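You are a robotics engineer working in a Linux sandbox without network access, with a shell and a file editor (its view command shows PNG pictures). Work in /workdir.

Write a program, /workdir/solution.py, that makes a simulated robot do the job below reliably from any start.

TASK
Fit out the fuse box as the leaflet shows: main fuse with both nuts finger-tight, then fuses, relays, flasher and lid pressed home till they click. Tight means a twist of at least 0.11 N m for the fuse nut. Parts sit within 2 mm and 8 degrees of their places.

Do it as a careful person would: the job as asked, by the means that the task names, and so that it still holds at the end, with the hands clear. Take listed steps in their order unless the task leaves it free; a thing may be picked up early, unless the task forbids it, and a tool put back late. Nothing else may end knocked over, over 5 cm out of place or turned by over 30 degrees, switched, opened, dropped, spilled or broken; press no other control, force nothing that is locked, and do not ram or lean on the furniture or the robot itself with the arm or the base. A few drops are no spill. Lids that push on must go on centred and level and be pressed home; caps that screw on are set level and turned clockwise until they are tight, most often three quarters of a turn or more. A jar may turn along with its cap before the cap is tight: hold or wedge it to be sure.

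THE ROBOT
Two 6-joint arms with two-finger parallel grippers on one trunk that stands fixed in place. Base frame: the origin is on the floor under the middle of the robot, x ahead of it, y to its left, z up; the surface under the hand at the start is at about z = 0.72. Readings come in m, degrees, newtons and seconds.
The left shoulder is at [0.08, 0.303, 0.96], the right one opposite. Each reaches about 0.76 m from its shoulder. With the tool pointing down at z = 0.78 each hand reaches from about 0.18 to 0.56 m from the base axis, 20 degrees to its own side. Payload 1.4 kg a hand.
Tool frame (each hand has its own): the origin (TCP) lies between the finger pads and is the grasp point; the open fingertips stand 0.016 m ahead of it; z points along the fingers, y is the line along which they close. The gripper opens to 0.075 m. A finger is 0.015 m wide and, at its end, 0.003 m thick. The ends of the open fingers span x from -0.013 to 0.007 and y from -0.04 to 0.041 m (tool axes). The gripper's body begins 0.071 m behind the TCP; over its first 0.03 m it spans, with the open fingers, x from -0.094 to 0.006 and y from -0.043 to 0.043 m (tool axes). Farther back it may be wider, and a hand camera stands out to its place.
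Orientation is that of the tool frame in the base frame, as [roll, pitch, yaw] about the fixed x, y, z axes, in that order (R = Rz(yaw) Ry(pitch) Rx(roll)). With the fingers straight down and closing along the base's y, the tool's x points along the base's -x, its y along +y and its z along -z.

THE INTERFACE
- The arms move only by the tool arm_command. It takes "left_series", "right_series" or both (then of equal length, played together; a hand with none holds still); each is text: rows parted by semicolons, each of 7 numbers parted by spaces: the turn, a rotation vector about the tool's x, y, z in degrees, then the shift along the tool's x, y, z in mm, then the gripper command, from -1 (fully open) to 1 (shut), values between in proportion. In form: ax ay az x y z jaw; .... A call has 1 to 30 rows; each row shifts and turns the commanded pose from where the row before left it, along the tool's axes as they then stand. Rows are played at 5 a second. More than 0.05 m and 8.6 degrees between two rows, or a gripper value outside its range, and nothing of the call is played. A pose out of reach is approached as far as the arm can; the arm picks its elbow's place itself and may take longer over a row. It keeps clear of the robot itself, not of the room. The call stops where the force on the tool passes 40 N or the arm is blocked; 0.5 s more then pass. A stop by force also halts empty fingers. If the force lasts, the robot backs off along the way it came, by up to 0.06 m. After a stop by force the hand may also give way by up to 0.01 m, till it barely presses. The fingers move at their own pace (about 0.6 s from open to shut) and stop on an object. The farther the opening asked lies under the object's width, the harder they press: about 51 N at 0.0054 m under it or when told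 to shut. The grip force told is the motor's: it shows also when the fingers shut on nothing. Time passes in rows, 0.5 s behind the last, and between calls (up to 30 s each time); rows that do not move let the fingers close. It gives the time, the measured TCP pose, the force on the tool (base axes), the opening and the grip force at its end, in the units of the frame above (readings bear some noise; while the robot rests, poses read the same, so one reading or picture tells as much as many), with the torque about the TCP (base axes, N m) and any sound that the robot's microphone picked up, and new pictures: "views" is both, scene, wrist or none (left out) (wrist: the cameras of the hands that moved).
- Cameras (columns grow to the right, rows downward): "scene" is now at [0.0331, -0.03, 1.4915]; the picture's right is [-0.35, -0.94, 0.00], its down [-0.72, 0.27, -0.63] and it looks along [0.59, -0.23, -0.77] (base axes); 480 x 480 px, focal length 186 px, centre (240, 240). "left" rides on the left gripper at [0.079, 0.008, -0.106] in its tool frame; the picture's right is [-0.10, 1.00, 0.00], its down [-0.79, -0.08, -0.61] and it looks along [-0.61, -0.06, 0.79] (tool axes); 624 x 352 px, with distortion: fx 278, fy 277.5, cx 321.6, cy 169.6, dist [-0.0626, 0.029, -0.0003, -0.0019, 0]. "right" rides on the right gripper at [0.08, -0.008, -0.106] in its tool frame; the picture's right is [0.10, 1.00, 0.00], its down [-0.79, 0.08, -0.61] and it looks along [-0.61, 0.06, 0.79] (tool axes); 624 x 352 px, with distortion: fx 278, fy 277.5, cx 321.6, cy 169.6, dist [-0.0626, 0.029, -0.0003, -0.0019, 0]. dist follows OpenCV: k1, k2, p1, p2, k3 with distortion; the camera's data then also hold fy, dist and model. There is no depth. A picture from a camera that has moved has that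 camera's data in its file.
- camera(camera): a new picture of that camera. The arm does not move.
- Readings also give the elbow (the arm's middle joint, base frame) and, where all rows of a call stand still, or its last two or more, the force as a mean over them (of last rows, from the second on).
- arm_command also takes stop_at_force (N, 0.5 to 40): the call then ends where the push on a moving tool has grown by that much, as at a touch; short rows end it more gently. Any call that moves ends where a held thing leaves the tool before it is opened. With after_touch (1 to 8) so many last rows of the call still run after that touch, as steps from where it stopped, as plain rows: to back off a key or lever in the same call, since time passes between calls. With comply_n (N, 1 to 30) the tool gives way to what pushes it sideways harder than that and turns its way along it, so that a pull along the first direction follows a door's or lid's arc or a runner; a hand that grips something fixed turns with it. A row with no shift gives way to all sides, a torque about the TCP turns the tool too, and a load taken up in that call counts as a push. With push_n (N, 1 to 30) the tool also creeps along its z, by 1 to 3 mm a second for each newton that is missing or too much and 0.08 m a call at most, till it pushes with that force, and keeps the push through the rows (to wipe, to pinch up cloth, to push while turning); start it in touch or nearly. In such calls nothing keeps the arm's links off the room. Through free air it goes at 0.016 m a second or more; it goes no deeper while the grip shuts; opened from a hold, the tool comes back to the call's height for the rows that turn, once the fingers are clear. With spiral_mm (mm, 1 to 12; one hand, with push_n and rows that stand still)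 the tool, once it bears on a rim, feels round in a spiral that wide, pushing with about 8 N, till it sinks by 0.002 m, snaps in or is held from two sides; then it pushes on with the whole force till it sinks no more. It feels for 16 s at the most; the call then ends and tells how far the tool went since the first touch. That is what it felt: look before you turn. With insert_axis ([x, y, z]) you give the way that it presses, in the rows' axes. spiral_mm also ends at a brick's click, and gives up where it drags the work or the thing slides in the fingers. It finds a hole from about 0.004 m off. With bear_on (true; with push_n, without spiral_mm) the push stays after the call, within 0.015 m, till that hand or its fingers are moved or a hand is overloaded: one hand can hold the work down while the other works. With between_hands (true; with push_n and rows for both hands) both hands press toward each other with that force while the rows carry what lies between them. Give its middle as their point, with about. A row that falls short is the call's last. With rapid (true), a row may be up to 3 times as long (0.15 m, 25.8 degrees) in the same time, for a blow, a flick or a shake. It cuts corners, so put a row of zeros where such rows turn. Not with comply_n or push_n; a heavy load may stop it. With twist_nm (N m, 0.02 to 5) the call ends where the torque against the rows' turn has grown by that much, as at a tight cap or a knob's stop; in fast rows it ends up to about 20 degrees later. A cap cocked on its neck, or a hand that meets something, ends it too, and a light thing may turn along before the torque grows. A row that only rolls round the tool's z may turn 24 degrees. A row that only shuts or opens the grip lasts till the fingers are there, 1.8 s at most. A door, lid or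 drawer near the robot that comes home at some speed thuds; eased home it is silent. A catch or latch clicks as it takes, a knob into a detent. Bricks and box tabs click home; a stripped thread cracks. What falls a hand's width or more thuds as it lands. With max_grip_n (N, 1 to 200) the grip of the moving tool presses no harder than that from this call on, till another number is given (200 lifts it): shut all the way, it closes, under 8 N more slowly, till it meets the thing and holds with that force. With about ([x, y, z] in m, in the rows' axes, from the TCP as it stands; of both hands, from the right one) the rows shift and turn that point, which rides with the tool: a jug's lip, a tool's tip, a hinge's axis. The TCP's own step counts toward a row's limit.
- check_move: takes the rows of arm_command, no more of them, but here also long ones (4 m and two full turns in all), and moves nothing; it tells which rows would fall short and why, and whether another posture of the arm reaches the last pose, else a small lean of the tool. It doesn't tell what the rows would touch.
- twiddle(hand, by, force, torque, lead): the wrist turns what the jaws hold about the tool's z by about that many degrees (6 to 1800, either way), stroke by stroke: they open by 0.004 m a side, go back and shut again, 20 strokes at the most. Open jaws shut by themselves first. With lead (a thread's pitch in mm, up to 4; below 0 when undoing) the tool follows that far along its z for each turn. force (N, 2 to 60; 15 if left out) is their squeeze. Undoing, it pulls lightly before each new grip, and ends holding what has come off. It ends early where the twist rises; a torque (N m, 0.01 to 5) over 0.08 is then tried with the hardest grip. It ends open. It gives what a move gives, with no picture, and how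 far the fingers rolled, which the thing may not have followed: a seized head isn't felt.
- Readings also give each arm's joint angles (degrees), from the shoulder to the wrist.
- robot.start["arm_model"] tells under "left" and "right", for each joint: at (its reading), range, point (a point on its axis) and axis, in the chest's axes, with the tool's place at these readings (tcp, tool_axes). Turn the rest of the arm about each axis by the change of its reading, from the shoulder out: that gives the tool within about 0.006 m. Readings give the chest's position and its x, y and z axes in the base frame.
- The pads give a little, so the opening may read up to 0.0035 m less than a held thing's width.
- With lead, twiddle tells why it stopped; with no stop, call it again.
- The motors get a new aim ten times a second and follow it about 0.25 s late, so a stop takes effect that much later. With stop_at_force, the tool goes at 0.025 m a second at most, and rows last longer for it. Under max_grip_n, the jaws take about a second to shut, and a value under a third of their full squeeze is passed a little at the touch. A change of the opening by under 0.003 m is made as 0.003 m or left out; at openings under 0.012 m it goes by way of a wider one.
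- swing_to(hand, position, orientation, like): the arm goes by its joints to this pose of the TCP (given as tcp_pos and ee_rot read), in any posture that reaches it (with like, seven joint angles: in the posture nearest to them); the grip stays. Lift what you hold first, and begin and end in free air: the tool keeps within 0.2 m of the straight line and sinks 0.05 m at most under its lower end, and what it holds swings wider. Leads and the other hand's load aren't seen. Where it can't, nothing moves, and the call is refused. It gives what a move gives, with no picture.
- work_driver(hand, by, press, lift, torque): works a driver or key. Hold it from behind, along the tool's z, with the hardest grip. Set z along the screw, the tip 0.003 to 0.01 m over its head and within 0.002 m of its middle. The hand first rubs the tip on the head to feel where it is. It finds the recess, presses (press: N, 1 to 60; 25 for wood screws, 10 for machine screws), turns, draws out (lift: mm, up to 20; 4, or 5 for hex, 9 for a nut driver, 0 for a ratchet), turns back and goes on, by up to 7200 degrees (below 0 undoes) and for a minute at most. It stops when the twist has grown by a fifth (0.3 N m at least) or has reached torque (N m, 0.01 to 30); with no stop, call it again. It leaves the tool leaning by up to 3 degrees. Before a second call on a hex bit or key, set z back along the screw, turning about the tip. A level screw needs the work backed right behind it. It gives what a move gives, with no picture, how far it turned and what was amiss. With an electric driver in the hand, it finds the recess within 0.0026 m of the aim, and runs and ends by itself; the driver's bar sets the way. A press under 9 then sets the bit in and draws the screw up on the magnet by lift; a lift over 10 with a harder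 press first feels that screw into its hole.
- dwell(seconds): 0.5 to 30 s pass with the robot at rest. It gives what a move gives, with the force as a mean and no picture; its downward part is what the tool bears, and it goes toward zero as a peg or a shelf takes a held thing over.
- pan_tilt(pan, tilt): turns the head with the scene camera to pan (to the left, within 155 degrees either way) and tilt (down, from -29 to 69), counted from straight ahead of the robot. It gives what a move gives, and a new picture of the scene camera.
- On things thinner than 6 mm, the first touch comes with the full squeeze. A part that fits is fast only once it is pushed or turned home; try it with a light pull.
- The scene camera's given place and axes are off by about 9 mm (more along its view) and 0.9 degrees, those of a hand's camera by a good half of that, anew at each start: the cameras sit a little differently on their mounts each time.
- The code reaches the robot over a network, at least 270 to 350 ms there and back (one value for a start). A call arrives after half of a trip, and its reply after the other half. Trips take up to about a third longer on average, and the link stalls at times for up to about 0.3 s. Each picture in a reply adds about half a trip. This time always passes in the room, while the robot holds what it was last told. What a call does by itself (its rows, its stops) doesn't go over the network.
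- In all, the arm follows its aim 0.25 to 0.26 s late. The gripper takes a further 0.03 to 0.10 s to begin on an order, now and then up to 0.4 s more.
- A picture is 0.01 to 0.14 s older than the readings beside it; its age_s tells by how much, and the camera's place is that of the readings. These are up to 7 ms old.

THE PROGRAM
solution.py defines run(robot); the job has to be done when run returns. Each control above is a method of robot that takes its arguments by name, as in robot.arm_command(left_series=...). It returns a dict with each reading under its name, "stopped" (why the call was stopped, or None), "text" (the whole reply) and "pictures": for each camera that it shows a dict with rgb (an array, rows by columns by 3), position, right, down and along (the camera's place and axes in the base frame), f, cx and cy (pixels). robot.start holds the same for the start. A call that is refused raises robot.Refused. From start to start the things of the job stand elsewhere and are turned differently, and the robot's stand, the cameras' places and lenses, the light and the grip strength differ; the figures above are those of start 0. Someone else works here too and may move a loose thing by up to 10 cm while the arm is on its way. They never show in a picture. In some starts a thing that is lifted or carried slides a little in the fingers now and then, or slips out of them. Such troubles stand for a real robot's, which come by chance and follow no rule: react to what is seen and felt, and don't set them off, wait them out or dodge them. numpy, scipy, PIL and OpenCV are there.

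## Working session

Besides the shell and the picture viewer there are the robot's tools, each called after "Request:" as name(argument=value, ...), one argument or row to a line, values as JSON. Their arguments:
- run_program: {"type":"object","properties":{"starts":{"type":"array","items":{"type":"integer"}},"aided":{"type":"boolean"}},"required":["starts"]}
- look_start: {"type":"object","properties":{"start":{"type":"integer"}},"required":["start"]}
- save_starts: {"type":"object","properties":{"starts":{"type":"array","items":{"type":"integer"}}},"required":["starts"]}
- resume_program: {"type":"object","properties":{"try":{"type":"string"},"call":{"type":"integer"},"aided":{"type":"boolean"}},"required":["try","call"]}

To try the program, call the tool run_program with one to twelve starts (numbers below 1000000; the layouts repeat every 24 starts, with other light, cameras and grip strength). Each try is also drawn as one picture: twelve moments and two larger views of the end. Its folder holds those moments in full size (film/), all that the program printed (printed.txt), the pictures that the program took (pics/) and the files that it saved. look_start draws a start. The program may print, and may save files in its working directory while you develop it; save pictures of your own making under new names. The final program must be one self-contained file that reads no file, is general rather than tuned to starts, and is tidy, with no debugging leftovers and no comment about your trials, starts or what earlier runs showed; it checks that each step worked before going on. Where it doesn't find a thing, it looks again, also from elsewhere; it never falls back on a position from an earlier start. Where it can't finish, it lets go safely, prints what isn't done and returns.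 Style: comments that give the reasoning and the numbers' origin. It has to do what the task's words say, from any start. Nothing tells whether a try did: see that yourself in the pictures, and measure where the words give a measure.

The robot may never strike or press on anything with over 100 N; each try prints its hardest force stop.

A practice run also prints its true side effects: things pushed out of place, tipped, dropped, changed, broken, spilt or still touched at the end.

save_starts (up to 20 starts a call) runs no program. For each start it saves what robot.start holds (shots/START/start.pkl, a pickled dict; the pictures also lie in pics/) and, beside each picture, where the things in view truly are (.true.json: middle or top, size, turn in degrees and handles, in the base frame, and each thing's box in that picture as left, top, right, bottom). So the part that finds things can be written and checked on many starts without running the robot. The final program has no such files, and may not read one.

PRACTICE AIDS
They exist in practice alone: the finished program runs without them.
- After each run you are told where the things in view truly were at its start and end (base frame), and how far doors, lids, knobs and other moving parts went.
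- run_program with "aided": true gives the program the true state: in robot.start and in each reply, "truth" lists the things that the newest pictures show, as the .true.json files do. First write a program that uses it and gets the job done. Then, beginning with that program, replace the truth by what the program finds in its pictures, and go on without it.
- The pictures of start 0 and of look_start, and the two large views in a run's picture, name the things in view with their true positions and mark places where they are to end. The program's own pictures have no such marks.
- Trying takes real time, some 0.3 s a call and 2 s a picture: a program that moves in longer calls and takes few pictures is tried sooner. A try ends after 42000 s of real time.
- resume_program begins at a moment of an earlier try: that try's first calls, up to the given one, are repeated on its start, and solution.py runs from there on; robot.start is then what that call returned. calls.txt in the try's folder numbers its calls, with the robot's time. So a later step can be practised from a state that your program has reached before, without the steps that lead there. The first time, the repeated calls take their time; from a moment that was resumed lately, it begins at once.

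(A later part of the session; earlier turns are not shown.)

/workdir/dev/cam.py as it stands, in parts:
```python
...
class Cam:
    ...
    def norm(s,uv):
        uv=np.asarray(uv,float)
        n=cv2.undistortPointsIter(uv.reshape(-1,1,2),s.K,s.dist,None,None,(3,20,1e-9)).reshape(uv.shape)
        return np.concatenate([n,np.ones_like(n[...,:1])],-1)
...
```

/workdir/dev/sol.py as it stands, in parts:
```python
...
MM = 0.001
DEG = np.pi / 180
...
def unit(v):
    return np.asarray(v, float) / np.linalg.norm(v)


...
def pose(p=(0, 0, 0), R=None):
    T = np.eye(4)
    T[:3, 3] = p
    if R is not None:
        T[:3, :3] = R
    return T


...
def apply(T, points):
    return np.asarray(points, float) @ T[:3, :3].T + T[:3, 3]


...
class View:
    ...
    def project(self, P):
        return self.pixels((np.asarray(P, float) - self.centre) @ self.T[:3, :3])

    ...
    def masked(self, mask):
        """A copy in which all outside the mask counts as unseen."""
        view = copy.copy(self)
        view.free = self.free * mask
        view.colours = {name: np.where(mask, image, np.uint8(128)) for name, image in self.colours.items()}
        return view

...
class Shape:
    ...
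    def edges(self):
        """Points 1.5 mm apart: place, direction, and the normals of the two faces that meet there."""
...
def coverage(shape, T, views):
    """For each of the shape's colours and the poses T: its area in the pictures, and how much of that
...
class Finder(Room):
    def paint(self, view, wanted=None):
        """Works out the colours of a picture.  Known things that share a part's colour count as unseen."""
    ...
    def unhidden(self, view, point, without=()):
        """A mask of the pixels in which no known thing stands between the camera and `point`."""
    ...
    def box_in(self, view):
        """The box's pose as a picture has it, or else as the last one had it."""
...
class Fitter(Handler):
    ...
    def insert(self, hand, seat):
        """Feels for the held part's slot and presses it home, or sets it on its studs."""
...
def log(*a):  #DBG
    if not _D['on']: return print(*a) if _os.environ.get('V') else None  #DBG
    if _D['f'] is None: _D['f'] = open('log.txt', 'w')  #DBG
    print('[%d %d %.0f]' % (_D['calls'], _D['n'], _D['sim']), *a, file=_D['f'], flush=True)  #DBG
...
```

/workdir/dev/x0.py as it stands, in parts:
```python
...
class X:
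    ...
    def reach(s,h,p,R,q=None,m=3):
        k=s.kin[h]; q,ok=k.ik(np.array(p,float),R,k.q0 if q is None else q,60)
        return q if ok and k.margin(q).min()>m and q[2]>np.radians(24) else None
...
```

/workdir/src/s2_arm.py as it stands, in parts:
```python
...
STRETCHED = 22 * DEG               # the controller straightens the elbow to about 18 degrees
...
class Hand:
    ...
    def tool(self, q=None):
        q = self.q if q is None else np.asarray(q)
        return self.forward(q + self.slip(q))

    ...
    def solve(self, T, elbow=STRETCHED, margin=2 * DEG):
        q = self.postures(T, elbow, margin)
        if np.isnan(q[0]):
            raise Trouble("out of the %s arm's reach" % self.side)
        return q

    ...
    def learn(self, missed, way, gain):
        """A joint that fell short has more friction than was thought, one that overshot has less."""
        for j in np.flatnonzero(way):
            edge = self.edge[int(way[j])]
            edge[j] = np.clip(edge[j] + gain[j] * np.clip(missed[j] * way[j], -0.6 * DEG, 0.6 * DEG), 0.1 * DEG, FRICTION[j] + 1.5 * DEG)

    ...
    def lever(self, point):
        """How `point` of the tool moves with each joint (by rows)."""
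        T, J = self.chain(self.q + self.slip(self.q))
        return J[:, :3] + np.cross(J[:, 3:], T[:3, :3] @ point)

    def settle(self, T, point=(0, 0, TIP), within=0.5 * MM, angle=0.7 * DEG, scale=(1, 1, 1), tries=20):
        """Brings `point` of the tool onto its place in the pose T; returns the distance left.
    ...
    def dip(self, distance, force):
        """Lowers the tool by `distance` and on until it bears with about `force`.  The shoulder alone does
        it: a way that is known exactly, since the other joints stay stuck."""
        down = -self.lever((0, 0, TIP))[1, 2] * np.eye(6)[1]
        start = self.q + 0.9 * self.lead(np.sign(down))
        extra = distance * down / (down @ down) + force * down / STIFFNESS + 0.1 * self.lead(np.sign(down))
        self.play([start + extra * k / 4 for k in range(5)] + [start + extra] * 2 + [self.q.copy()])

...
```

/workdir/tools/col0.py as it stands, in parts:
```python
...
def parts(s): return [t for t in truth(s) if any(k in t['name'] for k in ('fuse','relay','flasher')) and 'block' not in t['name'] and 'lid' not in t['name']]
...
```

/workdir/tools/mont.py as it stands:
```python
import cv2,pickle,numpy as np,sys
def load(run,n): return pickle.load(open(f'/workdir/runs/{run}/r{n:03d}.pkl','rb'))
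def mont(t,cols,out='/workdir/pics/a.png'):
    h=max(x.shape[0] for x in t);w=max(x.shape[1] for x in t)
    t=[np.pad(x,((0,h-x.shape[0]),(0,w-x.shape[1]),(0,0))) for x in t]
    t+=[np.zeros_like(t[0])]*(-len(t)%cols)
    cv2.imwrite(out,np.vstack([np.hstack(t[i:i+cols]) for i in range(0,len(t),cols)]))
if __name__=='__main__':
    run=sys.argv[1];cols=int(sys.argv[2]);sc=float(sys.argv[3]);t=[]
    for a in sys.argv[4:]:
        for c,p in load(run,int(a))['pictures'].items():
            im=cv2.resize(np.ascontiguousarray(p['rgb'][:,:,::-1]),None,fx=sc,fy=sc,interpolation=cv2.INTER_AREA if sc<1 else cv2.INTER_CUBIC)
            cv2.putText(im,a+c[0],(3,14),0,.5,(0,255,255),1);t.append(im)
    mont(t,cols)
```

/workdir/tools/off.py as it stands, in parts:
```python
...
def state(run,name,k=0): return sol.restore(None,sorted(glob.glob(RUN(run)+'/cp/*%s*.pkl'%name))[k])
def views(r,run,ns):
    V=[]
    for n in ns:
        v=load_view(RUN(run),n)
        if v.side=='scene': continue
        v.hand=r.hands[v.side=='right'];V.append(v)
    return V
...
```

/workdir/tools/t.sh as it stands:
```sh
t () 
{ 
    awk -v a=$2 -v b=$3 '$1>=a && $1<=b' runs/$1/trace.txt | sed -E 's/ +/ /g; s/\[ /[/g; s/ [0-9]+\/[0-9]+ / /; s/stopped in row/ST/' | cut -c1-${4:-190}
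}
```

```bash
cd /workdir && grep -n "scale=" src/*.py | cut -c1-170; tools/ed <<'E'
sub('s2','angle=0.7 * DEG, scale=(1, 1, 1), tries=20):','angle=0.7 * DEG, weight=1.0, tries=30):',
 'Brings `point` of the tool onto its place in the pose T; returns the distance left.','Brings `point` of the tool onto its place in the pose T; returns by how much it is still too high.',
 "`scale` weighs the error along the base's axes.","Where a `dip` follows, the error along its way has less `weight`.",
 '''            error, step = (apply(goal, point) - apply(self.tool(), point)) * scale, self.solve(goal) - self.q
''','''            J, miss = self.lever(point), apply(goal, point) - apply(self.tool(), point)
            scale = np.eye(3) - (1 - weight) * np.outer(unit(J[1]), unit(J[1]))
            error, step = miss @ scale, self.solve(goal) - self.q
''',
 '''log('settled', attempt, error / MM)  #DBG
                return np.linalg.norm(error)
            J, within = self.lever(point) * scale, within * 1.08''','''log('settled', attempt, error / MM, 'elbow %.0f' % (self.q[2] / DEG))  #DBG
                return -miss[2]
            J, within = J @ scale, within * 1.08''',
 '''has less."""
''','''has less.  The straighter the
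        elbow, the more the controller's own aim for it scatters, and the less there is to learn."""
        gain = gain * min(1.0, self.q[2] / (60 * DEG)) ** np.array([0, 2, 3, 0, 0, 0])
''')
sub('s8','''        hand.settle(pose(way / way[2] * 2 * MM) @ T, within=within, scale=(1, 1, 0.5))
        hand.dip(2 * MM, 1.2)''','''        hand.dip(2 * MM + hand.settle(pose(way / way[2] * 2 * MM) @ T, within=within, weight=0.4), 1.2)''',
 'hand.settle(part.T @ G, scale=(1, 1, 0.7))','hand.settle(part.T @ G, weight=0.7)')
sub('s9','''        hand.settle(lambda view: pose(way / way[2] * margin) @ self.box_in(view) @ above, foot, margin / 4, scale=(1, 1, 0.5))
        hand.dip(1.3 * margin, 2.0)''','''        more = hand.settle(lambda view: pose(way / way[2] * margin) @ self.box_in(view) @ above, foot, margin / 5, weight=0.35)
        hand.dip(1.3 * margin + more, 2.0)''','1 * MM, scale=(1, 1, 0.5))','1 * MM, weight=0.5)')
sub('s7','''    return np.clip(1 - margin / (20 * DEG), 0, None) + 2 * np.clip(1 - (q[..., 2] - STRETCHED) / (35 * DEG), 0, None)''',
'''    return np.clip(1 - margin / (20 * DEG), 0, None) + np.clip((44 * DEG / q[..., 2]) ** 3 - 0.4, 0, None)''',
'''    """A cost for postures near the joints' limits or with a straight elbow; NaN when out of reach."""''',
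'''    """A cost for postures near the joints' limits or with a straight elbow; NaN when out of reach.
    The elbow's steps scatter by 0.25 degrees at a bend of 60, by 0.7 at 35 and by 1.5 at 25."""''')
E
for s in 3 11 23 19; do tools/story 036_start$s 'TROUBLE|RESULT|PICK|DRAG|LAY|PICTURE' 130; done
```

```text
src/s2_arm.py:314:    def settle(self, T, point=(0, 0, TIP), within=0.5 * MM, angle=0.7 * DEG, scale=(1, 1, 1), tries=20):
src/s4_cal.py:46:    fit = least_squares(misfit, start, loss="soft_l1", f_scale=2.5, max_nfev=8, ftol=1e-3)
src/s8_work.py:20:        hand.settle(pose(way / way[2] * 2 * MM) @ T, within=within, scale=(1, 1, 0.5))
src/s8_work.py:73:            hand.settle(part.T @ G, scale=(1, 1, 0.7))
src/s9_fit.py:43:        hand.settle(lambda view: pose(way / way[2] * margin) @ self.box_in(view) @ above, foot, margin / 4, scale=(1, 1, 0.5))
src/s9_fit.py:103:        hand.settle(lambda view: self.box_in(view) @ above, rim, 1 * MM, scale=(1, 1, 0.5))
== 036_start3
[230 75 522] PICK main fuse left [-0 -0 1] [-1 0 0] 0 0 0.0120 0.0340
[250 77 573] TROUBLE the fingers missed the main fuse 
[267 81 604] PICK main fuse left [1 -0 -0] [0 -1 0] -20 0 0.0160 0.0420
[287 83 639] LAY main fuse [0.26 0.02 0.73] [1 -0 -0]
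[294 83 654] PICK main fuse left [1 -0 -0] [0 -1 0] -20 0 0.0160 0.0420
[307 85 676] LAY main fuse [0.26 0.02 0.73] [1 -0 -0]
[314 85 690] PICK main fuse left [1 -0 -0] [0 -1 0] -20 0 0.0160 0.0420
[325 87 708] LAY main fuse [0.26 0.02 0.73] [1 -0 -0]
[332 87 722] PICK main fuse left [1 -0 -0] [0 -1 0] -20 0 0.0160 0.0420
[345 89 744] LAY main fuse [0.26 0.02 0.73] [1 -0 -0]
[352 89 757] PICK main fuse left [1 -0 -0] [0 -1 0] -20 0 0.0160 0.0420
[368 91 784] LAY main fuse [0.26 0.02 0.73] [1 -0 -0]
[378 91 802] PICK main fuse left [1 -0 -0] [0 -1 0] -20 0 0.0160 0.0420
[390 93 822] LAY main fuse [0.26 0.02 0.73] [1 -0 -0]
[399 93 839] TROUBLE the main fuse could not be brought to its seat 
[418 97 884] PICK main fuse right [0 0 1] [-1 0 0] 0 0 0.0120 0.0340
[463 116 969] RESULT main fuse
[463 116 969] PICK left nut right [0 0 1] [0 1 0] 0 0 0.0100 0.0290
[703 181 1566] TROUBLE the right arm was stopped: stopped in row 4 (right hand): the held thing left the tool; the commanded pose 
[730 187 1623] TROUBLE the right arm was stopped: stopped in row 5 (right hand): the held thing left the tool; the commanded pose 
[762 195 1688] RESULT left nut
[762 195 1688] PICK right nut right [0 0 1] [-0.87 0.5 0 ] 10 0 0.0100 0.0290
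== 036_start11
[228 75 490] PICK horn relay left [0 -1 0] [1 0 0] 50 0 0.0147 0.0440
[248 77 540] LAY horn relay [0.34 -0.04 0.73] [0 -1 0]
[256 77 560] PICK horn relay right [0 -1 0] [1 0 0] 0 0 0.0210 0.0440
[322 101 687] RESULT horn relay
[322 101 687] DRAG 20 A#8 right [-57.96 -15.53 0 ] [6.67 91.28 23.89 18.44 87.94 89.38] [-0 0.74 -0.67]
[353 108 754] DRAG 20 A#8 right [-57.96 -15.53 0 ] [6.54 91.45 23.49 18.65 88.03 89.45] [-0 0.74 -0.67]
[367 110 778] TROUBLE out of the right arm's reach 
[384 114 806] DRAG 20 A#8 right [-57.96 -15.53 0 ] [6.61 91.47 23.46 18.67 88.03 89.45] [-0 0.74 -0.67]
[394 116 823] TROUBLE out of the right arm's reach 
[411 120 850] DRAG 20 A#8 right [-57.96 -15.53 0 ] [6.57 91.44 23.53 18.62 88.03 89.45] [-0 0.74 -0.67]
[422 122 870] TROUBLE out of the right arm's reach 
[428 122 884] PICK lid left [0 0 1] [0 1 0] 20 0 0.0115 0.0660
[579 167 1164] RESULT lid
== 036_start23
[230 75 500] PICK 10 A#4 right [0 0 1] [0 1 0] 0 0 0.0070 0.0211
[248 77 546] TROUBLE the right arm was stopped: stopped in row 9 (right hand): the held thing left the tool; the commanded pose is
[264 81 571] PICK 10 A#4 right [0 0 1] [0 1 0] 10 0 0.0070 0.0211
[293 87 625] TROUBLE the right arm was stopped: stopped in row 4 (right hand): the force on the tool passed its limit at 40 N (the
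[297 87 631] LAY 10 A#4 [0.32 -0.02 0.73] [-0 -0 1]
[327 91 695] PICK 10 A#4 right [0 1 -0] [0 0 -1] 40 12 0.0051 0.0348
[349 93 734] LAY 10 A#4 [0.32 -0.02 0.72] [0 1 -0]
[365 93 766] PICK 10 A#4 left [0 1 -0] [-1 0 0] 0 0 0.0051 0.0351
[371 94 786] TROUBLE the 10 A#4 is not where it was 
[377 94 800] PICK 20 A#3 right [0 1 -0] [1 0 0] 15 0 0.0051 0.0351
[404 96 847] TROUBLE the fingers missed the 20 A#3 
[421 100 873] DRAG 20 A#3 right [-0 -25 0] [11.91 62.49 63.52 52.54 90.63 84.87] [-0 -0 -1]
[425 101 886] TROUBLE the 20 A#3 is not where it was 
[442 105 911] PICK 20 A#3 right [0 1 -0] [1 0 0] 0 0 0.0036 0.0351
[470 107 959] TROUBLE the fingers missed the 20 A#3 
[476 107 971] PICK lid left [-0 -0 1] [-1 0 0] 0 0 0.0115 0.0305
[486 109 991] LAY lid [0.46 0.22 0.77] [-0 -0 1]
[495 109 1011] PICK lid left [-0 -0 1] [0 1 0] 0 0 0.0115 0.0660
[510 111 1037] LAY lid [0.46 0.22 0.77] [-0 -0 1]
[516 111 1049] PICK lid left [-0 -0 1] [0 1 0] 0 0 0.0115 0.0660
[532 113 1072] LAY lid [0.46 0.22 0.77] [-0 -0 1]
[540 113 1087] PICK lid left [0 0 1] [1 0 0] 30 0 0.0115 0.0305
[667 160 1312] RESULT lid
== 036_start19
[379 125 797] DRAG 20 A#8 right [-77.94 -45 0 ] [14.17 57.25 73.65 48.08 89.22 26.12] [-0 0 -1]
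[407 132 872] PICK 20 A#8 right [0 1 -0] [0 0 -1] 15 0 0.0051 0.0288
[422 134 901] TROUBLE the fingers missed the 20 A#8 
[439 138 929] PICK 20 A#8 right [0 0 1] [0 1 0] 0 0 0.0070 0.0211
[443 139 938] TROUBLE the 20 A#8 lies otherwise than it seemed 
[459 143 962] PICK 20 A#8 right [0 0 1] [0 -1 0] 10 0 0.0070 0.0211
[478 145 994] TROUBLE the fingers missed the 20 A#8 
[484 145 1006] PICK flasher left [-0.21 0.98 -0 ] [-0.98 -0.21 0 ] 15 0 0.0210 0.0438
[501 147 1037] LAY flasher [0.3 0 0.73] [-0.21 0.98 0 ]
[510 147 1055] PICK flasher left [-0.21 0.98 0 ] [-0.98 -0.21 0 ] 0 0 0.0210 0.0439
[588 171 1194] RESULT flasher
[588 171 1194] PICK lid left [-0 -0 1] [0 1 0] 0 0 0.0115 0.0660
[602 173 1222] LAY lid [0.34 0.1 0.77] [-0 -0 1]
[611 173 1239] PICK lid right [0 0 1] [0 1 0] 20 0 0.0115 0.0660
[656 187 1321] RESULT lid
```

```bash
cd /workdir && source tools/t.sh; grep -E "^\[2[3-6][0-9] " runs/036_start3/log.txt | grep -v "FOUND.*[^e] 0\.\|print" | tail -14 | cut -c1-150; t 036_start3 243 251 150; tools/shots 036_start3 1 8 4
```

```text
[230 75 522] cand neutral nut 0.24 [-116.78  -98.97  -23.09] False
[230 75 522] cand neutral nut 0.20 [ -24.73 -115.66  -18.96] False
[230 75 522] checkpoint found
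[230 75 522] PICK main fuse left [-0. -0.  1.] [-1.  0.  0.] 0 0 0.0120 0.0340
[235 76 549] locate main fuse hidden
[242 76 560] settled 6 [-1.28  0.74 -0.33]
[243 77 561] locate main fuse 0.25 [ 3.18 -5.29  0.37] [-0.74 -2.09  0.06]
[247 77 567] settled 4 [ 0.43 -0.31  0.48]
[249 77 571] shut left 0.0109 0.0180
[250 77 573] TROUBLE the fingers missed the main fuse 
[250 77 573] checkpoint trouble
[264 80 598] cand neutral main 0.44 [-233.86  291.53  -19.11] True
[267 81 604] cand neutral main 0.58 [-234.02  291.45  -19.11] True
[267 81 604] PICK main fuse left [ 1. -0. -0.] [ 0. -1.  0.] -20 0 0.0160 0.0420
243 561.4 send l tip [268.45 260.17 728.34] q [23.39 16.1 151.91 8.81 87.6 -78.09] F [0.49 -0.41 -0.38] M [0.01 -0.01 0.02] op 0.0343 0.0 
244 563.3 send l tip [272.08 258.53 723.24] q [23.4 17.57 152.07 6.28 87.6 -78.11] F [-0.1 0.1 -0.2] M [-0.02 0.01 0.03] op 0.0343 0.0 
245 564.6 send l tip [270.69 259.63 721.88] q [23.28 18. 152.09 6.21 87.61 -78.09] F [0.9 -0.7 -0.7] M [-0.03 0.01 0. ] op 0.0343 0.1 
246 565.9 send l tip [269.01 260.37 721.51] q [23.3 18.02 152.3 6.21 87.62 -78.08] F [0.1 -0.7 -0.7] M [0.01 0. -0.02] op 0.0343 0.2 
247 567.2 send l tip [269.06 260.24 721.53] q [23.33 18.01 152.3 6.21 87.63 -78.12] F [0.1 0.3 -0.1] M [0.01 0. 0.02] op 0.0343 0.0 
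248 569.6 send l tip [267.82 260.46 720.64] q [23.4 18.3 152.31 6.21 87.6 -78.09] F [1.2 -0.4 -0.5] M [-0.04 -0.03 0.03] op 0.0343 0.0 
249 571.3 send l tip [267.81 260.19 720.65] q [23.48 18.3 152.3 6.21 87.61 -78.1 ] F [0.5 -0.18 -0.25] M [0. 0. -0.05] op 0.0109 55.1 
250 572.9 send l tip [267.82 260.16 720.65] q [23.49 18.3 152.3 6.21 87.61 -78.09] F [0.75 -0.26 -0.48] M [-0.01 -0.01 0.01] op 0.0339 0.1 
251 574.1 send l tip [267.77 260.36 720.43] q [23.43 18.37 152.29 6.19 87.6 -78.12] F [0.3 -0.2 -0.9] M [0.04 -0.02 -0.02] op 0.0339 0.0 
29
```

View /workdir/pics/a.png

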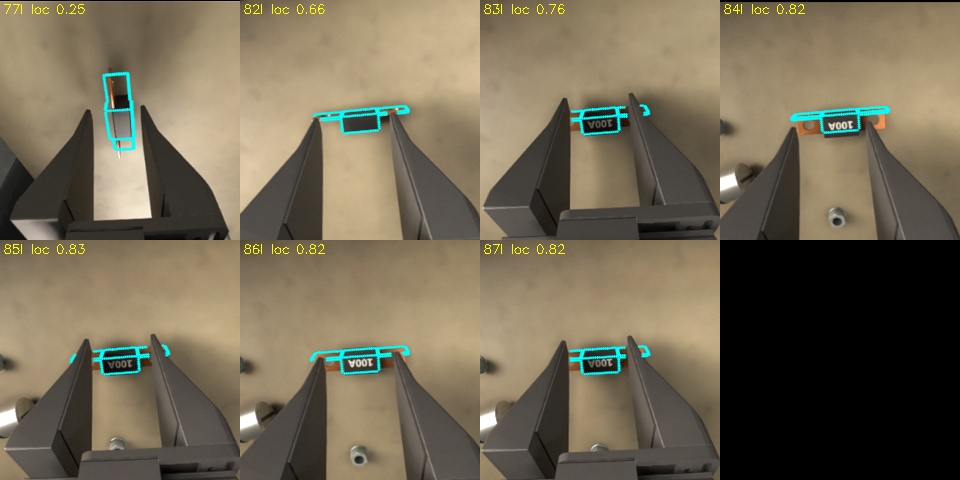

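```bash
cd /workdir && source tools/t.sh; grep -E "FOUND main|cand neutral main" runs/036_start3/log.txt | head -8 | cut -c1-150; t 036_start3 233 242 150; tools/vv 036_start3 2 76 77
```

```text
[157 52 343] cand neutral main 0.77 [-234.5   290.73  -22.1 ] True
[157 52 343] cand neutral main 0.39 [-103.67 -374.4    -3.26] False
[157 52 343] cand neutral main 0.33 [-172.44  -30.34  -22.05] False
[157 52 343] cand neutral main 0.22 [123.41  11.69 -22.26] False
[230 75 522] cand neutral main 0.81 [-234.3   290.23  -22.08] True
[230 75 522] cand neutral main 0.32 [-103.91 -376.62   -4.91] False
[230 75 522] FOUND main fuse 0.81 [0.27 0.26 0.73] [0. 0. 1.]
[264 80 598] cand neutral main 0.44 [-233.86  291.53  -19.11] True
233 546.8 send l tip [262.11 262.35 752.36] q [22.97 9.09 151.01 17.88 87.03 -78.17] F [0.4 -0.1 -1.3] M [0.01 0.01 0.02] op 0.0343 0.0 
234 547.9 rebase l tip [261.77 262.35 751.92] q [23. 9.21 151.04 17.81 87.02 -78.21] F [0.5 0.1 -0.1] M [0.03 0.03 0.01] op 0.0343 0.0 
235 549.0 send l tip [261.77 262.35 751.92] q [23. 9.21 151.04 17.81 87.02 -78.21] F [0.16 0.12 -0.24] M [-0.01 0.01 -0.01] op 0.0343 0.0 
236 551.3 send l tip [264.35 264.27 726.7 ] q [22.72 16.38 152.39 8.79 87.57 -78.19] F [1.3 -0.2 -0.8] M [0.05 0.03 0.03] op 0.0343 0.0 
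237 553.0 send l tip [269.77 260.57 729.23] q [23.1 15.8 151.91 8.81 87.59 -78.13] F [0.4 0.8 0.1] M [0. 0.01 0.02] op 0.0343 0.0 
238 554.3 send l tip [262.08 263.32 726.3 ] q [23.3 16.4 152.61 8.82 87.6 -78.11] F [-0.8 0.2 -0.1] M [0.01 -0.04 -0.03] op 0.0343 0.0 
239 556.0 send l tip [270.16 260.22 728.63] q [23.13 16.11 151.71 8.8 87.56 -78.11] F [-0.3 -0.8 0.2] M [0.04 0.02 0.02] op 0.0343 0.0 
240 557.6 send l tip [270.15 260.39 728.75] q [23.09 16.09 151.69 8.88 87.57 -78.19] F [0.4 -0.6 -0.4] M [0.02 0.01 0.02] op 0.0343 0.1 
241 559.0 send l tip [265.39 262.45 727.71] q [23.13 16.09 152.3 8.88 87.6 -78.13] F [-0.6 1.4 -0.3] M [-0.01 -0.01 -0.01] op 0.0343 0.0 
242 560.2 send l tip [268.5 260.16 728.34] q [23.38 16.1 151.9 8.81 87.61 -78.09] F [0.4 0.2 -0.1] M [-0.01 -0.02 0.01] op 0.0343 0.0 
```

View /workdir/pics/a.png

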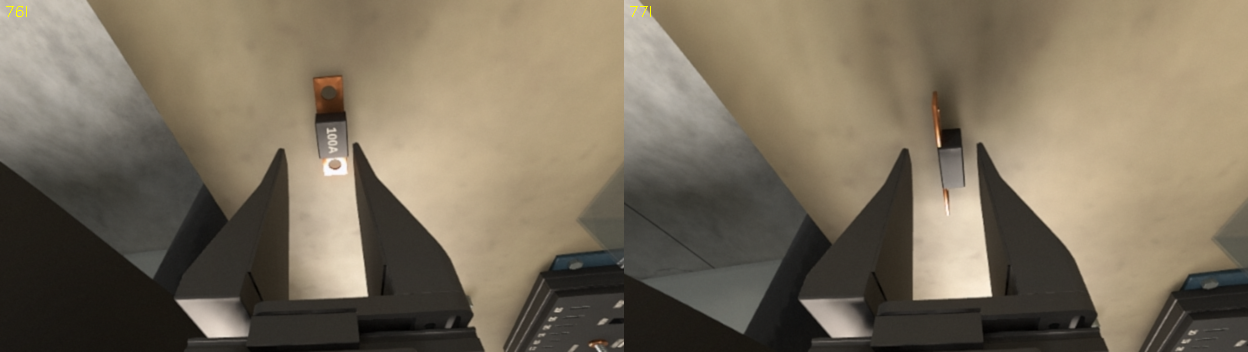

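```bash
cd /workdir && cat src/s4v_vision.py; grep -n "def outside" -A22 src/s1_geom.py; grep -c "hidden" runs/03[6-9]*/log.txt | tr '\n' ' '; grep -h "hidden" runs/036*/log.txt | cut -c1-60 | tr '\n' ' '
```

```text
# ---------------------------------------------------------------- finding things in pictures
# Colours are told as logarithms against the bench's own colour, which cancels the light and the
# camera's cast: red over green, green over blue, brightness.

PALETTE = {"red": [(0.94, -0.02, -0.4), (0.6, -0.07, -0.1)], "pink": [(0.37, -0.32, 0.25)],
           "blue": [(-0.67, -0.62, -0.15), (-0.46, -0.63, -0.25), (-0.33, -0.45, 0.1)], "green": [(-0.77, 0.35, -0.25), (-0.5, 0.18, 0.0)],
           "yellow": [(0.08, 0.99, 0.0), (0.04, 0.62, 0.1)], "warm": [(0.12, 0.2, 0.1), (0.3, 0.25, -0.1), (0.1, 0.35, -0.2)],
           "neutral": [(-0.02, -0.08, -1.3), (-0.07, -0.17, -0.8), (-0.07, -0.17, -0.3), (-0.07, -0.16, 0.2)],
           "bench": [(0.0, 0.0, 0.1), (0.0, 0.0, -0.45)], "flange": [(-0.31, -0.27, -0.6)]}
BRIGHTNESS_WEIGHT = 0.12        # shadows change brightness eight times as much as they change hue
PRINTED = ("relay", "flasher", "cartridge")        # parts whose pose is read from their print
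LETTERING = 0.06                # a cartridge's lettering darkens the middle of its head by more than this


def classify(view, bench, flanges):
    """For each colour, a map from 1 (surely not) to 255 (surely so); 128 where nothing is seen.
    The masks tell where the bench and the box's flanges should be.  The light changes from place to place."""
    logs = np.log(cv2.GaussianBlur(view.rgb, (0, 0), 0.6).astype(np.float32) + 8)
    known = bench if bench.sum() > 500 else view.free > 0
    logs -= np.median(logs[known][::7], 0)
    blue = logs[..., 2] - logs[..., 0]        # the clear lid tints what lies behind it
    blue -= np.percentile(blue[known][::7], 30)
    plain = (bench & (np.ptp(logs, axis=2) < 0.2))[::8, ::8, None].astype(np.float32)
    light = cv2.GaussianBlur(logs[::8, ::8] * plain, (0, 0), 6) / (cv2.GaussianBlur(plain, (0, 0), 6)[..., None] + 0.05)
    logs -= cv2.resize(light, logs.shape[1::-1])
    planes = logs[..., 0] - logs[..., 1], logs[..., 1] - logs[..., 2], logs.mean(2)
    distances = np.sqrt([np.min([(planes[0] - a) ** 2 + (planes[1] - b) ** 2 + (BRIGHTNESS_WEIGHT * (planes[2] - c)) ** 2
                                 for a, b, c in samples], 0) for samples in PALETTE.values()])
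    distances[-1] += ~flanges
    best, second = np.partition(distances, 1, axis=0)[:2]
    maps = {"dark": -5 * (planes[2] + 0.3), "shade": planes[2] / 2, "haze": 20 * (blue - 0.07)}
    for name, own in zip(list(PALETTE)[:-2], distances):
        rival = np.where(own == best, second, best)
        maps[name] = 2.5 * (rival - own) / (rival + own)
    maps["black"] = np.minimum(maps["dark"], maps["neutral"])
    view.colours = {name: (128.5 + np.clip(values, -1, 1) * view.free * 127).astype(np.uint8) for name, values in maps.items()}


def evidence(views, points, colour):
    """For a grid of points, how surely they have a colour (-1 to 1); near and steep views count most."""
    total, weights = 0.0, 1.0
    for view in views:
        rays = (points - view.centre).astype(np.float32)
        uv = view.pixels(rays @ view.T[:3, :3].astype(np.float32))
        weight = view.sample(uv, view.free) * (rays @ view.T[:3, 2] > 0) * rays[..., 2] ** 2 / (rays ** 2).sum(-1) ** 2.5
        total, weights = total + weight * view.colour(uv, colour), weights + weight
    return (total / weights).astype(np.float32)


def coverage(shape, T, views):
    """For each of the shape's colours and the poses T: its area in the pictures, and how much of that
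    has the colour and has not."""
    sums = np.zeros((3, len(shape.skin), len(T)))
    ends = np.array([shape.solids[0].corners.min(0), shape.solids[0].corners.max(0)], np.float32)
    for view in views:
        M = (inv(view.T) @ T).astype(np.float32)
        towards = -np.einsum("nij,ni->nj", M[:, :3, :3], M[:, :3, 3])
        towards /= np.linalg.norm(towards, axis=1, keepdims=True)
        for k, (colour, (points, normals)) in enumerate(shape.skin.items()):
            area = (towards @ normals.T).clip(0)
            some = area.any(0)
            points, normals, area = points[some], normals[some], area[:, some]
            if k > 0:        # pins may lie behind the body
                reach = (ends[:, None, None] - points) / (towards[:, None] + 1e-9)
                area *= reach.min(0).max(-1).clip(0) > reach.max(0).min(-1)
            if len(points):
                match = area * view.colour(view.pixels(points @ M[:, :3, :3].transpose(0, 2, 1) + M[:, None, :3, 3]), colour)
                if k == 0 and shape.shiny:        # metal is grey where it mirrors the ceiling, but not where it mirrors the bench
                    up, n = T[:, 2, :3].astype(np.float32), normals / np.linalg.norm(normals, axis=1, keepdims=True)
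                    rising = 2 * (towards @ n.T) * (up @ n.T) > (towards * up).sum(1, keepdims=True)
                    area, match = area * rising, np.where(rising, match, -0.5 * match.clip(0))
                sums[:, k] += area.sum(1), match.clip(0).sum(1), -match.clip(None, 0).sum(1)
    return sums


def agreement(shape, T, views):
    _, right, wrong = coverage(shape, T, views)
    return (right - wrong).sum(0)


def overlap(shape, T, views):
    """How well a pose accounts for a patch of colour, from 0 to 1: the colour fills it and ends at it,
    and the pins are where they should be.  What is unseen counts half against it."""
    size = 1 + min(0.5, 10 * MM / np.ptp(np.vstack([points for points, _ in shape.skin.values()]), axis=0).max())
    area, right, wrong = coverage(shape, np.array([T, T @ np.diag([size, size, size, 1])]), views) + 1e-9
    filled = (2 * right / (area + right + wrong))[:, 0]
    own, wider = right.sum(0)
    beyond = np.clip((wider * size ** 2 - own) / (own * (size ** 2 - 1)), 0, 1)
    pins = 0.6 if shape.solids[0].colour == "neutral" else 0.2        # much else is grey
    return filled[0] * (1 - pins * max(0, 1 - filled[-1] / 0.4)) * (1 - beyond)


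def evolve(score, T, spread, rounds=5, count=100, mend=lambda T: T):
    """Random search for the pose that scores best, from the poses T, along the base's axes."""
    random, T = np.random.default_rng(0), mend(T)
    values = score(T)
    for k in range(rounds):
        best = np.argsort(-values)[:6]
        d = random.normal(size=(count, 6)) * spread * 0.62 ** k
        parents = T[best[np.arange(count) % len(best)]]
        children = mend(poses(parents[:, :3, 3] + d[:, :3], Rotation.from_rotvec(d[:, 3:]).as_matrix() @ parents[:, :3, :3]))
        T, values = np.concatenate([T[best], children]), np.r_[values[best], score(children)]
    return T[values.argmax()]


def visible_edges(shape, T, view, covers):
    """The shape's edge points that the view shows, their directions, and weights: an outline is
    seen more surely than a crease."""
    points, directions, one, two = shape.edges
    eye = apply(inv(T), view.centre)
    front = [((eye - points) * n).sum(1) > 0 for n in (one, two)]
    weights = np.where(front[0] != front[1], 1.0, 0.4 * (front[0] & ((one * two).sum(1) < 0.7)))
    keep = np.flatnonzero(weights)
    for solid, S in [(solid, T) for solid in shape.solids] + list(covers):
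        keep = keep[~solid.hides(apply(inv(S) @ T, points[keep]), apply(inv(S), view.centre))]
    if len(keep):
        keep = keep[view.sample(view.project(apply(T, points[keep]))[None], view.free)[0] > 0]
    return points[keep], directions[keep], weights[keep]


def edge_profiles(view, T, points, directions, offsets):
    """The pictures' contrast across the edges, at the given offsets in pixels."""
    uv = view.project(apply(T, points))
    along = view.project(apply(T, points + 0.1 * MM * directions)) - uv
    along /= np.linalg.norm(along, axis=1, keepdims=True) + 1e-12
    across = along[:, ::-1] * (1, -1)
    line = uv[:, None] + across[:, None] * offsets[:, None]
    step = sum(np.sqrt(view.sample(line + (k * along + 0.6 * side * across)[:, None]) + 4) * side for k in (-1, 0, 1) for side in (-1, 1))
    return uv, across, np.linalg.norm(step, axis=2) / 3


def fit_edges(shape, T, views, spread, axes=np.eye(3), covers=(), reach=3.0):
    """Draws a pose onto the edges in the pictures.  `spread` tells how far it may be off, along and
    about `axes`.  Returns the pose and the mean contrast along the edges."""
    F = pose(T[:3, 3], axes)
    offsets = np.arange(-2.5 * reach, 2.5 * reach + 0.1, 0.5)

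    def place(x):
        return F @ pose(x[:3] * spread[:3], rot(x[3:] * spread[3:])) @ inv(F) @ T

    x, contrast = np.zeros(6), 0.0
    for widths in (reach * np.array([1, 1, 0.7, 0.7]), np.array([1.4, 1.4, 1.0, 1.0, 1.0])):
        here, rows = place(x), []
        for view in views:
            points, directions, weights = visible_edges(shape, here, view, covers)
            if len(points):
                uv, across, profiles = edge_profiles(view, here, points, directions, offsets)
                J = [((view.project(apply(place(x + 0.01 * e), points)) - uv) * across).sum(1) * 100 for e in np.eye(6)]
                rows.append(np.c_[np.transpose(J), weights, profiles])
        if not rows:
            return T, 0.0
        J, weights, profiles = np.hsplit(np.vstack(rows), [6, 7])
        start, weights = x.copy(), weights[:, 0]
        for width in np.repeat(widths, 2):
            gap = offsets - (J @ (x - start))[:, None]
            pull = profiles ** 3 * np.exp(-0.5 * (gap / width) ** 2)
            strength = np.cbrt(pull.max(1))
            w = weights * np.minimum(strength / (np.median(strength) + 1e-9), 1) ** 2 / width ** 2
            error = (pull * gap).sum(1) / (pull.sum(1) + 1e-12)
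            x += np.linalg.solve(J.T * w @ J + np.eye(6), J.T @ (w * error) - x)
        contrast = np.average(np.minimum(strength, 1.5), weights=weights)
    return place(x), contrast


def match_edges(shape, T, views, covers, shifts):
    """For each of the shifts of the pose T, the mean contrast along the shape's edges.  The views share
    one camera pose, and only what is an edge in all of them counts."""
    points, directions, weights = visible_edges(shape, T, views[0], covers)
    if not len(points):
        return np.zeros(len(shifts))
    offsets = np.arange(-16, 16.1, 0.25)
    uv, across, profiles = zip(*[edge_profiles(view, T, points, directions, offsets) for view in views])
    moved = ((views[0].project(apply(T, points) + shifts[:, None]) - uv[0]) * across[0]).sum(-1)
    contrast = np.log(1 + np.min(profiles, 0) / 0.3)        # so that print counts little more than a faint crease
    shares = weights[:, None] * across[0] ** 4        # the upright edges together count as much as the level ones
    return contrast[np.arange(len(points)), np.searchsorted(offsets[:-1] + 0.125, moved)] @ (shares / (shares.sum(0) + 1)).sum(1)


def slide(T, start, view, spread, axes=np.eye(3)):
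    """One picture hardly tells distance: moves T along its line of sight to where it best agrees with
    the pose `start`, which may be off by `spread` along `axes`."""
    ray = T[:3, 3] - view.centre
    along, off = ray @ axes / spread, (T - start)[:3, 3] @ axes / spread
    return pose(-ray * (off @ along) / (along @ along)) @ T


def head_print(kind, T, views, covers):
    """The logarithm of the brightness on and around a part's head, in cells of 0.5 mm; None if no view
    shows that face well."""
    steps = np.arange(-40, 41) * 0.5 * MM
    face = apply(T, grid(steps, steps, kind.half[2]))
    spots = apply(T, grid(*np.outer(kind.half[:2], (-0.6, 0, 0.6)), kind.half[2])).reshape(-1, 3)
    best, sharpest = None, 2.0        # some 2 mm a pixel
    for view in views:
        ray = view.centre - face[40, 40]
        slant = unit(ray) @ T[:3, 2]
        if (slant > max(0.3, sharpest * np.linalg.norm(ray)) and ray @ view.T[:3, 2] < 0
                and view.sample(view.project(spots)[None], view.free).min() > 0.9
                and not any(body.hides(apply(inv(S), spots), apply(inv(S), view.centre)).any() for body, S in covers)):
            best, sharpest = view, slant / np.linalg.norm(ray)
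    return None if best is None else np.log(cv2.GaussianBlur(best.sample(best.project(face)).max(-1), (0, 0), 1.0) + 8)


def lettering(face):
    """How much darker a band across the middle of a face is than the bands 3.5 mm to either side."""
    if face is None:
        return LETTERING
    bands = [cv2.blur(image, (15, 3))[:, 38:43] for image in (face, face.T.copy())]
    return max((np.minimum(band[29:38], band[43:52]) - band[36:45]).max() for band in bands)


def read_print(kind, T, views, covers=()):
    """Turns a pose to suit the print: a relay's white bar marks its front, the line on the flasher
    runs across its pins, and only its lettering tells a cartridge's head from its foot."""
    head = head_print(kind, T, views, covers) if kind.name in PRINTED else None
    if kind.name == "cartridge":
        flipped = T @ turn(x=np.pi)
        log('print', kind.colour, '%.3f %.3f' % (lettering(head), lettering(head_print(kind, flipped, views, covers))))  #DBG
        return flipped if lettering(head_print(kind, flipped, views, covers)) > lettering(head) else T
    if head is None:
        return T
    x, y, _ = np.moveaxis(grid(*[np.arange(-35, 36) * 0.5] * 2), -1, 0)
    ink = cv2.morphologyEx(head, cv2.MORPH_TOPHAT if kind.name == "relay" else cv2.MORPH_BLACKHAT, np.ones((15, 15)))

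    def match(mask):
        return cv2.matchTemplate(ink, (mask / np.abs(mask).sum()).astype(np.float32), cv2.TM_CCORR).max()

    if kind.name == "relay":
        bar = (np.abs(y) < 8) * (1.0 * (np.abs(x + 11) < 1.7) - (np.abs(x + 5.5) < 1.7))
        log('print', kind.colour, np.array([match(np.rot90(bar, k)) for k in range(4)]))  #DBG
        return T @ turn(z=np.pi / 2 * np.argmax([match(np.rot90(bar, k)) for k in range(4)]))
    angles = np.arange(-90, 90, 1.5) * DEG
    lines = [np.exp(-(x * np.cos(a) + y * np.sin(a)) ** 2 / 1.5) * (x * x + y * y < 81) for a in angles]
    log('print flasher', angles[np.argmax([match(line) for line in lines])] / DEG, max([match(line) for line in lines]))  #DBG
    return T @ turn(z=angles[np.argmax([match(line) for line in lines])])
184:    def outside(self, bodies, margin=0):
185-        """A mask of the pixels that show none of the convex bodies, each given by its points."""
186-        mask = np.ones(self.rgb.shape[:2], np.uint8)
187-        for points in bodies:
188-            P = (points - self.centre) @ self.T[:3, :3]
189-            P = P[P[:, 2] > 0.25 * np.linalg.norm(P, axis=1)]        # the rest is far out of the picture
190-            if len(P):
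191-                hull = cv2.convexHull(self.pixels(P).round().astype(np.int32))
192-                cv2.fillConvexPoly(mask, hull, 0)
193-                cv2.polylines(mask, [hull], True, 0, max(1, 2 * margin))
194-        return mask
runs/036_start10/log.txt:0 runs/036_start11/log.txt:0 runs/036_start12/log.txt:0 runs/036_start16/log.txt:0 runs/036_start18/log.txt:1 runs/036_start19/log.txt:0 runs/036_start23/log.txt:4 runs/036_start3/log.txt:1 runs/037_start12/log.txt:0 runs/038_start10/log.txt:0 runs/038_start11/log.txt:0 runs/038_start12/log.txt:1 runs/038_start19/log.txt:0 runs/039_start10/log.txt:0 runs/039_start11/log.txt:0 runs/039_start12/log.txt:1 runs/039_start19/log.txt:0 [559 173 1240] locate 30 A fuse of slot 5 hidden [331 92 704] locate 10 A fuse of slot 4 hidden [339 93 716] locate 10 A fuse of slot 4 hidden [391 96 825] locate 20 A fuse of slot 3 hidden [458 107 939] locate 20 A fuse of slot 3 hidden [235 76 549] locate main fuse hidden 
```

```bash
cd /workdir && cat > /tmp/a.py <<'E'
import sys; sys.path.insert(0,'/workdir/tools')
from off import *
ims=[]
for run,n,k in (('036_start3',76,0),('036_start23',96,11),('036_start18',173,13)):
    r=state(run,'found'); v=views(r,run,[n])[0]; p=r.parts[k]
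    r.paint(v,p); m=r.unhidden(v,p.T[:3,3],[p])
    print(run,p.T[:3,3],coverage(p.kind.shape,p.T[None],[v])[:,0,0],coverage(p.kind.shape,p.T[None],[v.masked(m)])[:,0,0])
    im=v.rgb[:,:,::-1].copy(); im[v.free==0,0]//=3; im[m==0,1]//=3; im[v.colours[p.kind.colour]==128,2]//=2
    for q in v.project(apply(p.T,p.kind.shape.edges[0])): cv2.circle(im,tuple(int(x) for x in q),0,(255,255,0))
    ims.append(im[:,130:530])
cv2.imwrite('pics/a.png',np.hstack(ims))
E
python3 /tmp/a.py
```

```text
036_start3 [0.27 0.26 0.73] [0. 0. 0.] [0. 0. 0.]
036_start23 [ 0.54 -0.16  0.73] [0. 0. 0.] [0. 0. 0.]
036_start18 [0.5  0.12 0.73] [0. 0. 0.] [0. 0. 0.]
```

```bash
cd /workdir && sed -i 's/\[:,0,0\]/[:,0,0]*1e6/g' /tmp/a.py && python3 /tmp/a.py
```

```text
036_start3 [0.27 0.26 0.73] [510.09  47.11 114.92] [510.09  47.11 114.92]
036_start23 [ 0.54 -0.16  0.73] [224.44  62.72 140.19] [224.44  10.78  62.23]
036_start18 [0.5  0.12 0.73] [172.22  98.16  57.04] [172.22  22.3   39.98]
```

View /workdir/pics/a.png

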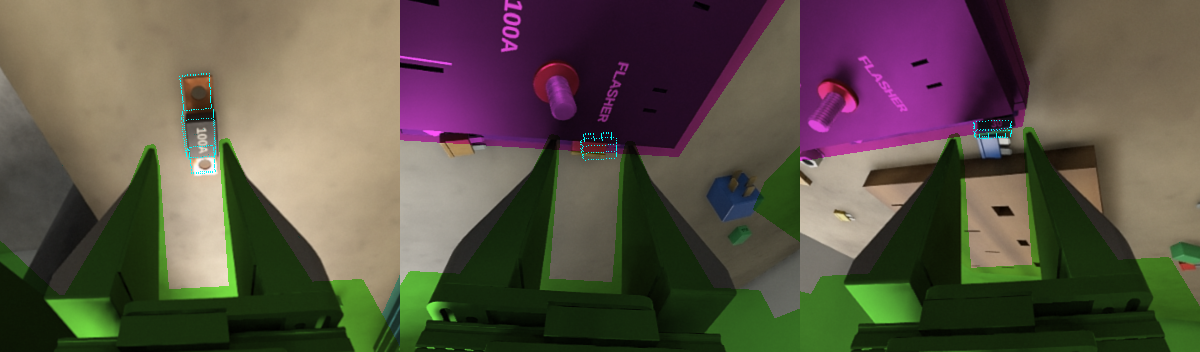

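```bash
cd /workdir && source tools/t.sh; t 036_start11 327 339 140; grep -E "^\[3[2-7][0-9] " runs/036_start11/log.txt | grep -v "print\|box\|check" | cut -c1-120; ls runs/036_start11/s | wc -l; tools/vv 036_start11 2 102 103 104 110
```

```text
327 703.1 send r tip [746.08 -167.92 756.57] q [6.53 80.76 39.69 14.2 87.15 89.11] F [-2.56 -0.26 0.34] M [-0.01 -0.04 0. ] op 0.0 44.5 
328 705.9 send r tip [761.24 -175.29 741.16] q [5.9 87.48 29.31 16.43 87.4 88.81] F [0.3 0.8 0.2] M [0.03 0.01 0.03] op 0.0 45.5 
329 707.6 send r tip [759.82 -172.83 734.42] q [6.12 88.42 28.62 16.51 87.41 88.8 ] F [0.5 -1. -0.5] M [0.04 0.01 0. ] op 0.0 44.7 
330 708.7 send r tip [759.75 -172.91 734.48] q [6.11 88.38 28.69 16.49 87.41 88.8 ] F [1.45 0.42 -0.27] M [-0.01 0.01 0. ] op 0.0 45.0 
331 710.5 send r tip [762.62 -182.27 731.07] q [5.34 89.97 25.69 18.2 87.39 88.77] F [0.6 1. -0.9] M [0.04 0.06 0. ] op 0.0 45.0 
332 712.4 send r tip [764.15 -181.52 733.12] q [5.39 89.97 25.59 17.8 87.4 88.8 ] F [3.6 0.1 0.2] M [-0.05 0.06 0.02] op 0.0 44.4 
333 714.1 send r tip [763.16 -182.32 731.52] q [5.33 89.96 25.79 17.91 87.38 88.77] F [-0.2 -0.6 -0.2] M [0.01 0. -0.03] op 0.0 45.0 
334 715.8 send r tip [764.49 -181.1 727.07] q [5.42 90.83 25.54 16.54 87.37 88.78] F [4.5 -0.3 -0.3] M [-0.01 -0.02 -0.02] op 0.0 45.0 
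335 717.4 send r tip [764.95 -182.31 727.57] q [5.32 90.78 25.61 16.43 87.37 88.79] F [1.9 0.8 0.1] M [-0.02 0.03 0.02] op 0.0 44.3 
336 719.3 send r tip [762.28 -183.66 727.71] q [5.21 90.78 24.39 19.09 87.3 88.79] F [1.4 -0.3 -0.3] M [-0.03 0.01 0.02] op 0.0 44.7 
337 721.1 send r tip [767.24 -182.92 730.91] q [5.26 91.58 22.89 18.4 87.39 88.8 ] F [-1.4 0.6 -1.2] M [-0.01 -0.07 0.02] op 0.0 44.7 
338 722.9 send r tip [764.7 -182.96 728.14] q [5.26 91.13 24.23 18.01 87.31 88.82] F [-2.2 -0.2 0.5] M [0.01 -0.04 0.02] op 0.0 44.6 
339 725.4 send r tip [765.18 -181.86 727.49] q [5.33 91.19 24.59 17.19 87.29 88.82] F [0.3 -0.5 0.5] M [-0.05 0.02 -0.01] op 0.0 44.7 
[320 100 683] at [ 0.18  0.02 -0.37] [-0.14  0.38 -0.27] [-2.85  0.67  5.54] heard: snap
[322 101 687] RESULT horn relay
[322 101 687] DRAG 20 A fuse of slot 8 right [-57.96 -15.53   0.  ] [ 6.67 91.28 23.89 18.44 87.94 89.38] [-0.    0.74 -
[327 102 703] locate 20 A fuse of slot 8 0.78 [ 0.54 -5.38  0.42] [ 0.07  0.15 -1.85]
[329 102 708] settled 1 [-0.48 -0.39  0.59]
[330 103 709] locate 20 A fuse of slot 8 0.53 [ 1.46 -9.83  1.13] [-0.04 -0.08 -0.53]
[338 103 723] settled 8 [-0.04  0.54  2.7 ]
[340 103 730] dragged [ 0.7  0.3 -0.2]
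[350 107 749] cand yellow blade 0.73 [ 185.49 -288.53  -25.49] True
[353 108 754] cand yellow blade 0.74 [ 185.41 -289.19  -25.46] True
[353 108 754] FOUND 20 A fuse of slot 8 0.74 [ 0.76 -0.17  0.72] [0. 1. 0.]
[353 108 754] DRAG 20 A fuse of slot 8 right [-57.96 -15.53   0.  ] [ 6.54 91.45 23.49 18.65 88.03 89.45] [-0.    0.74 -
[357 109 761] locate 20 A fuse of slot 8 0.87 [ 0.1  -0.96  0.06] [ 0.08  0.09 -0.25]
[366 109 777] settled 8 [-0.45 -0.01 -0.79]
[367 110 778] locate 20 A fuse of slot 8 0.39 [ 2.62 -8.22  1.14] [-0.   -0.    9.66]
[367 110 778] TROUBLE out of the right arm's reach 
45
```

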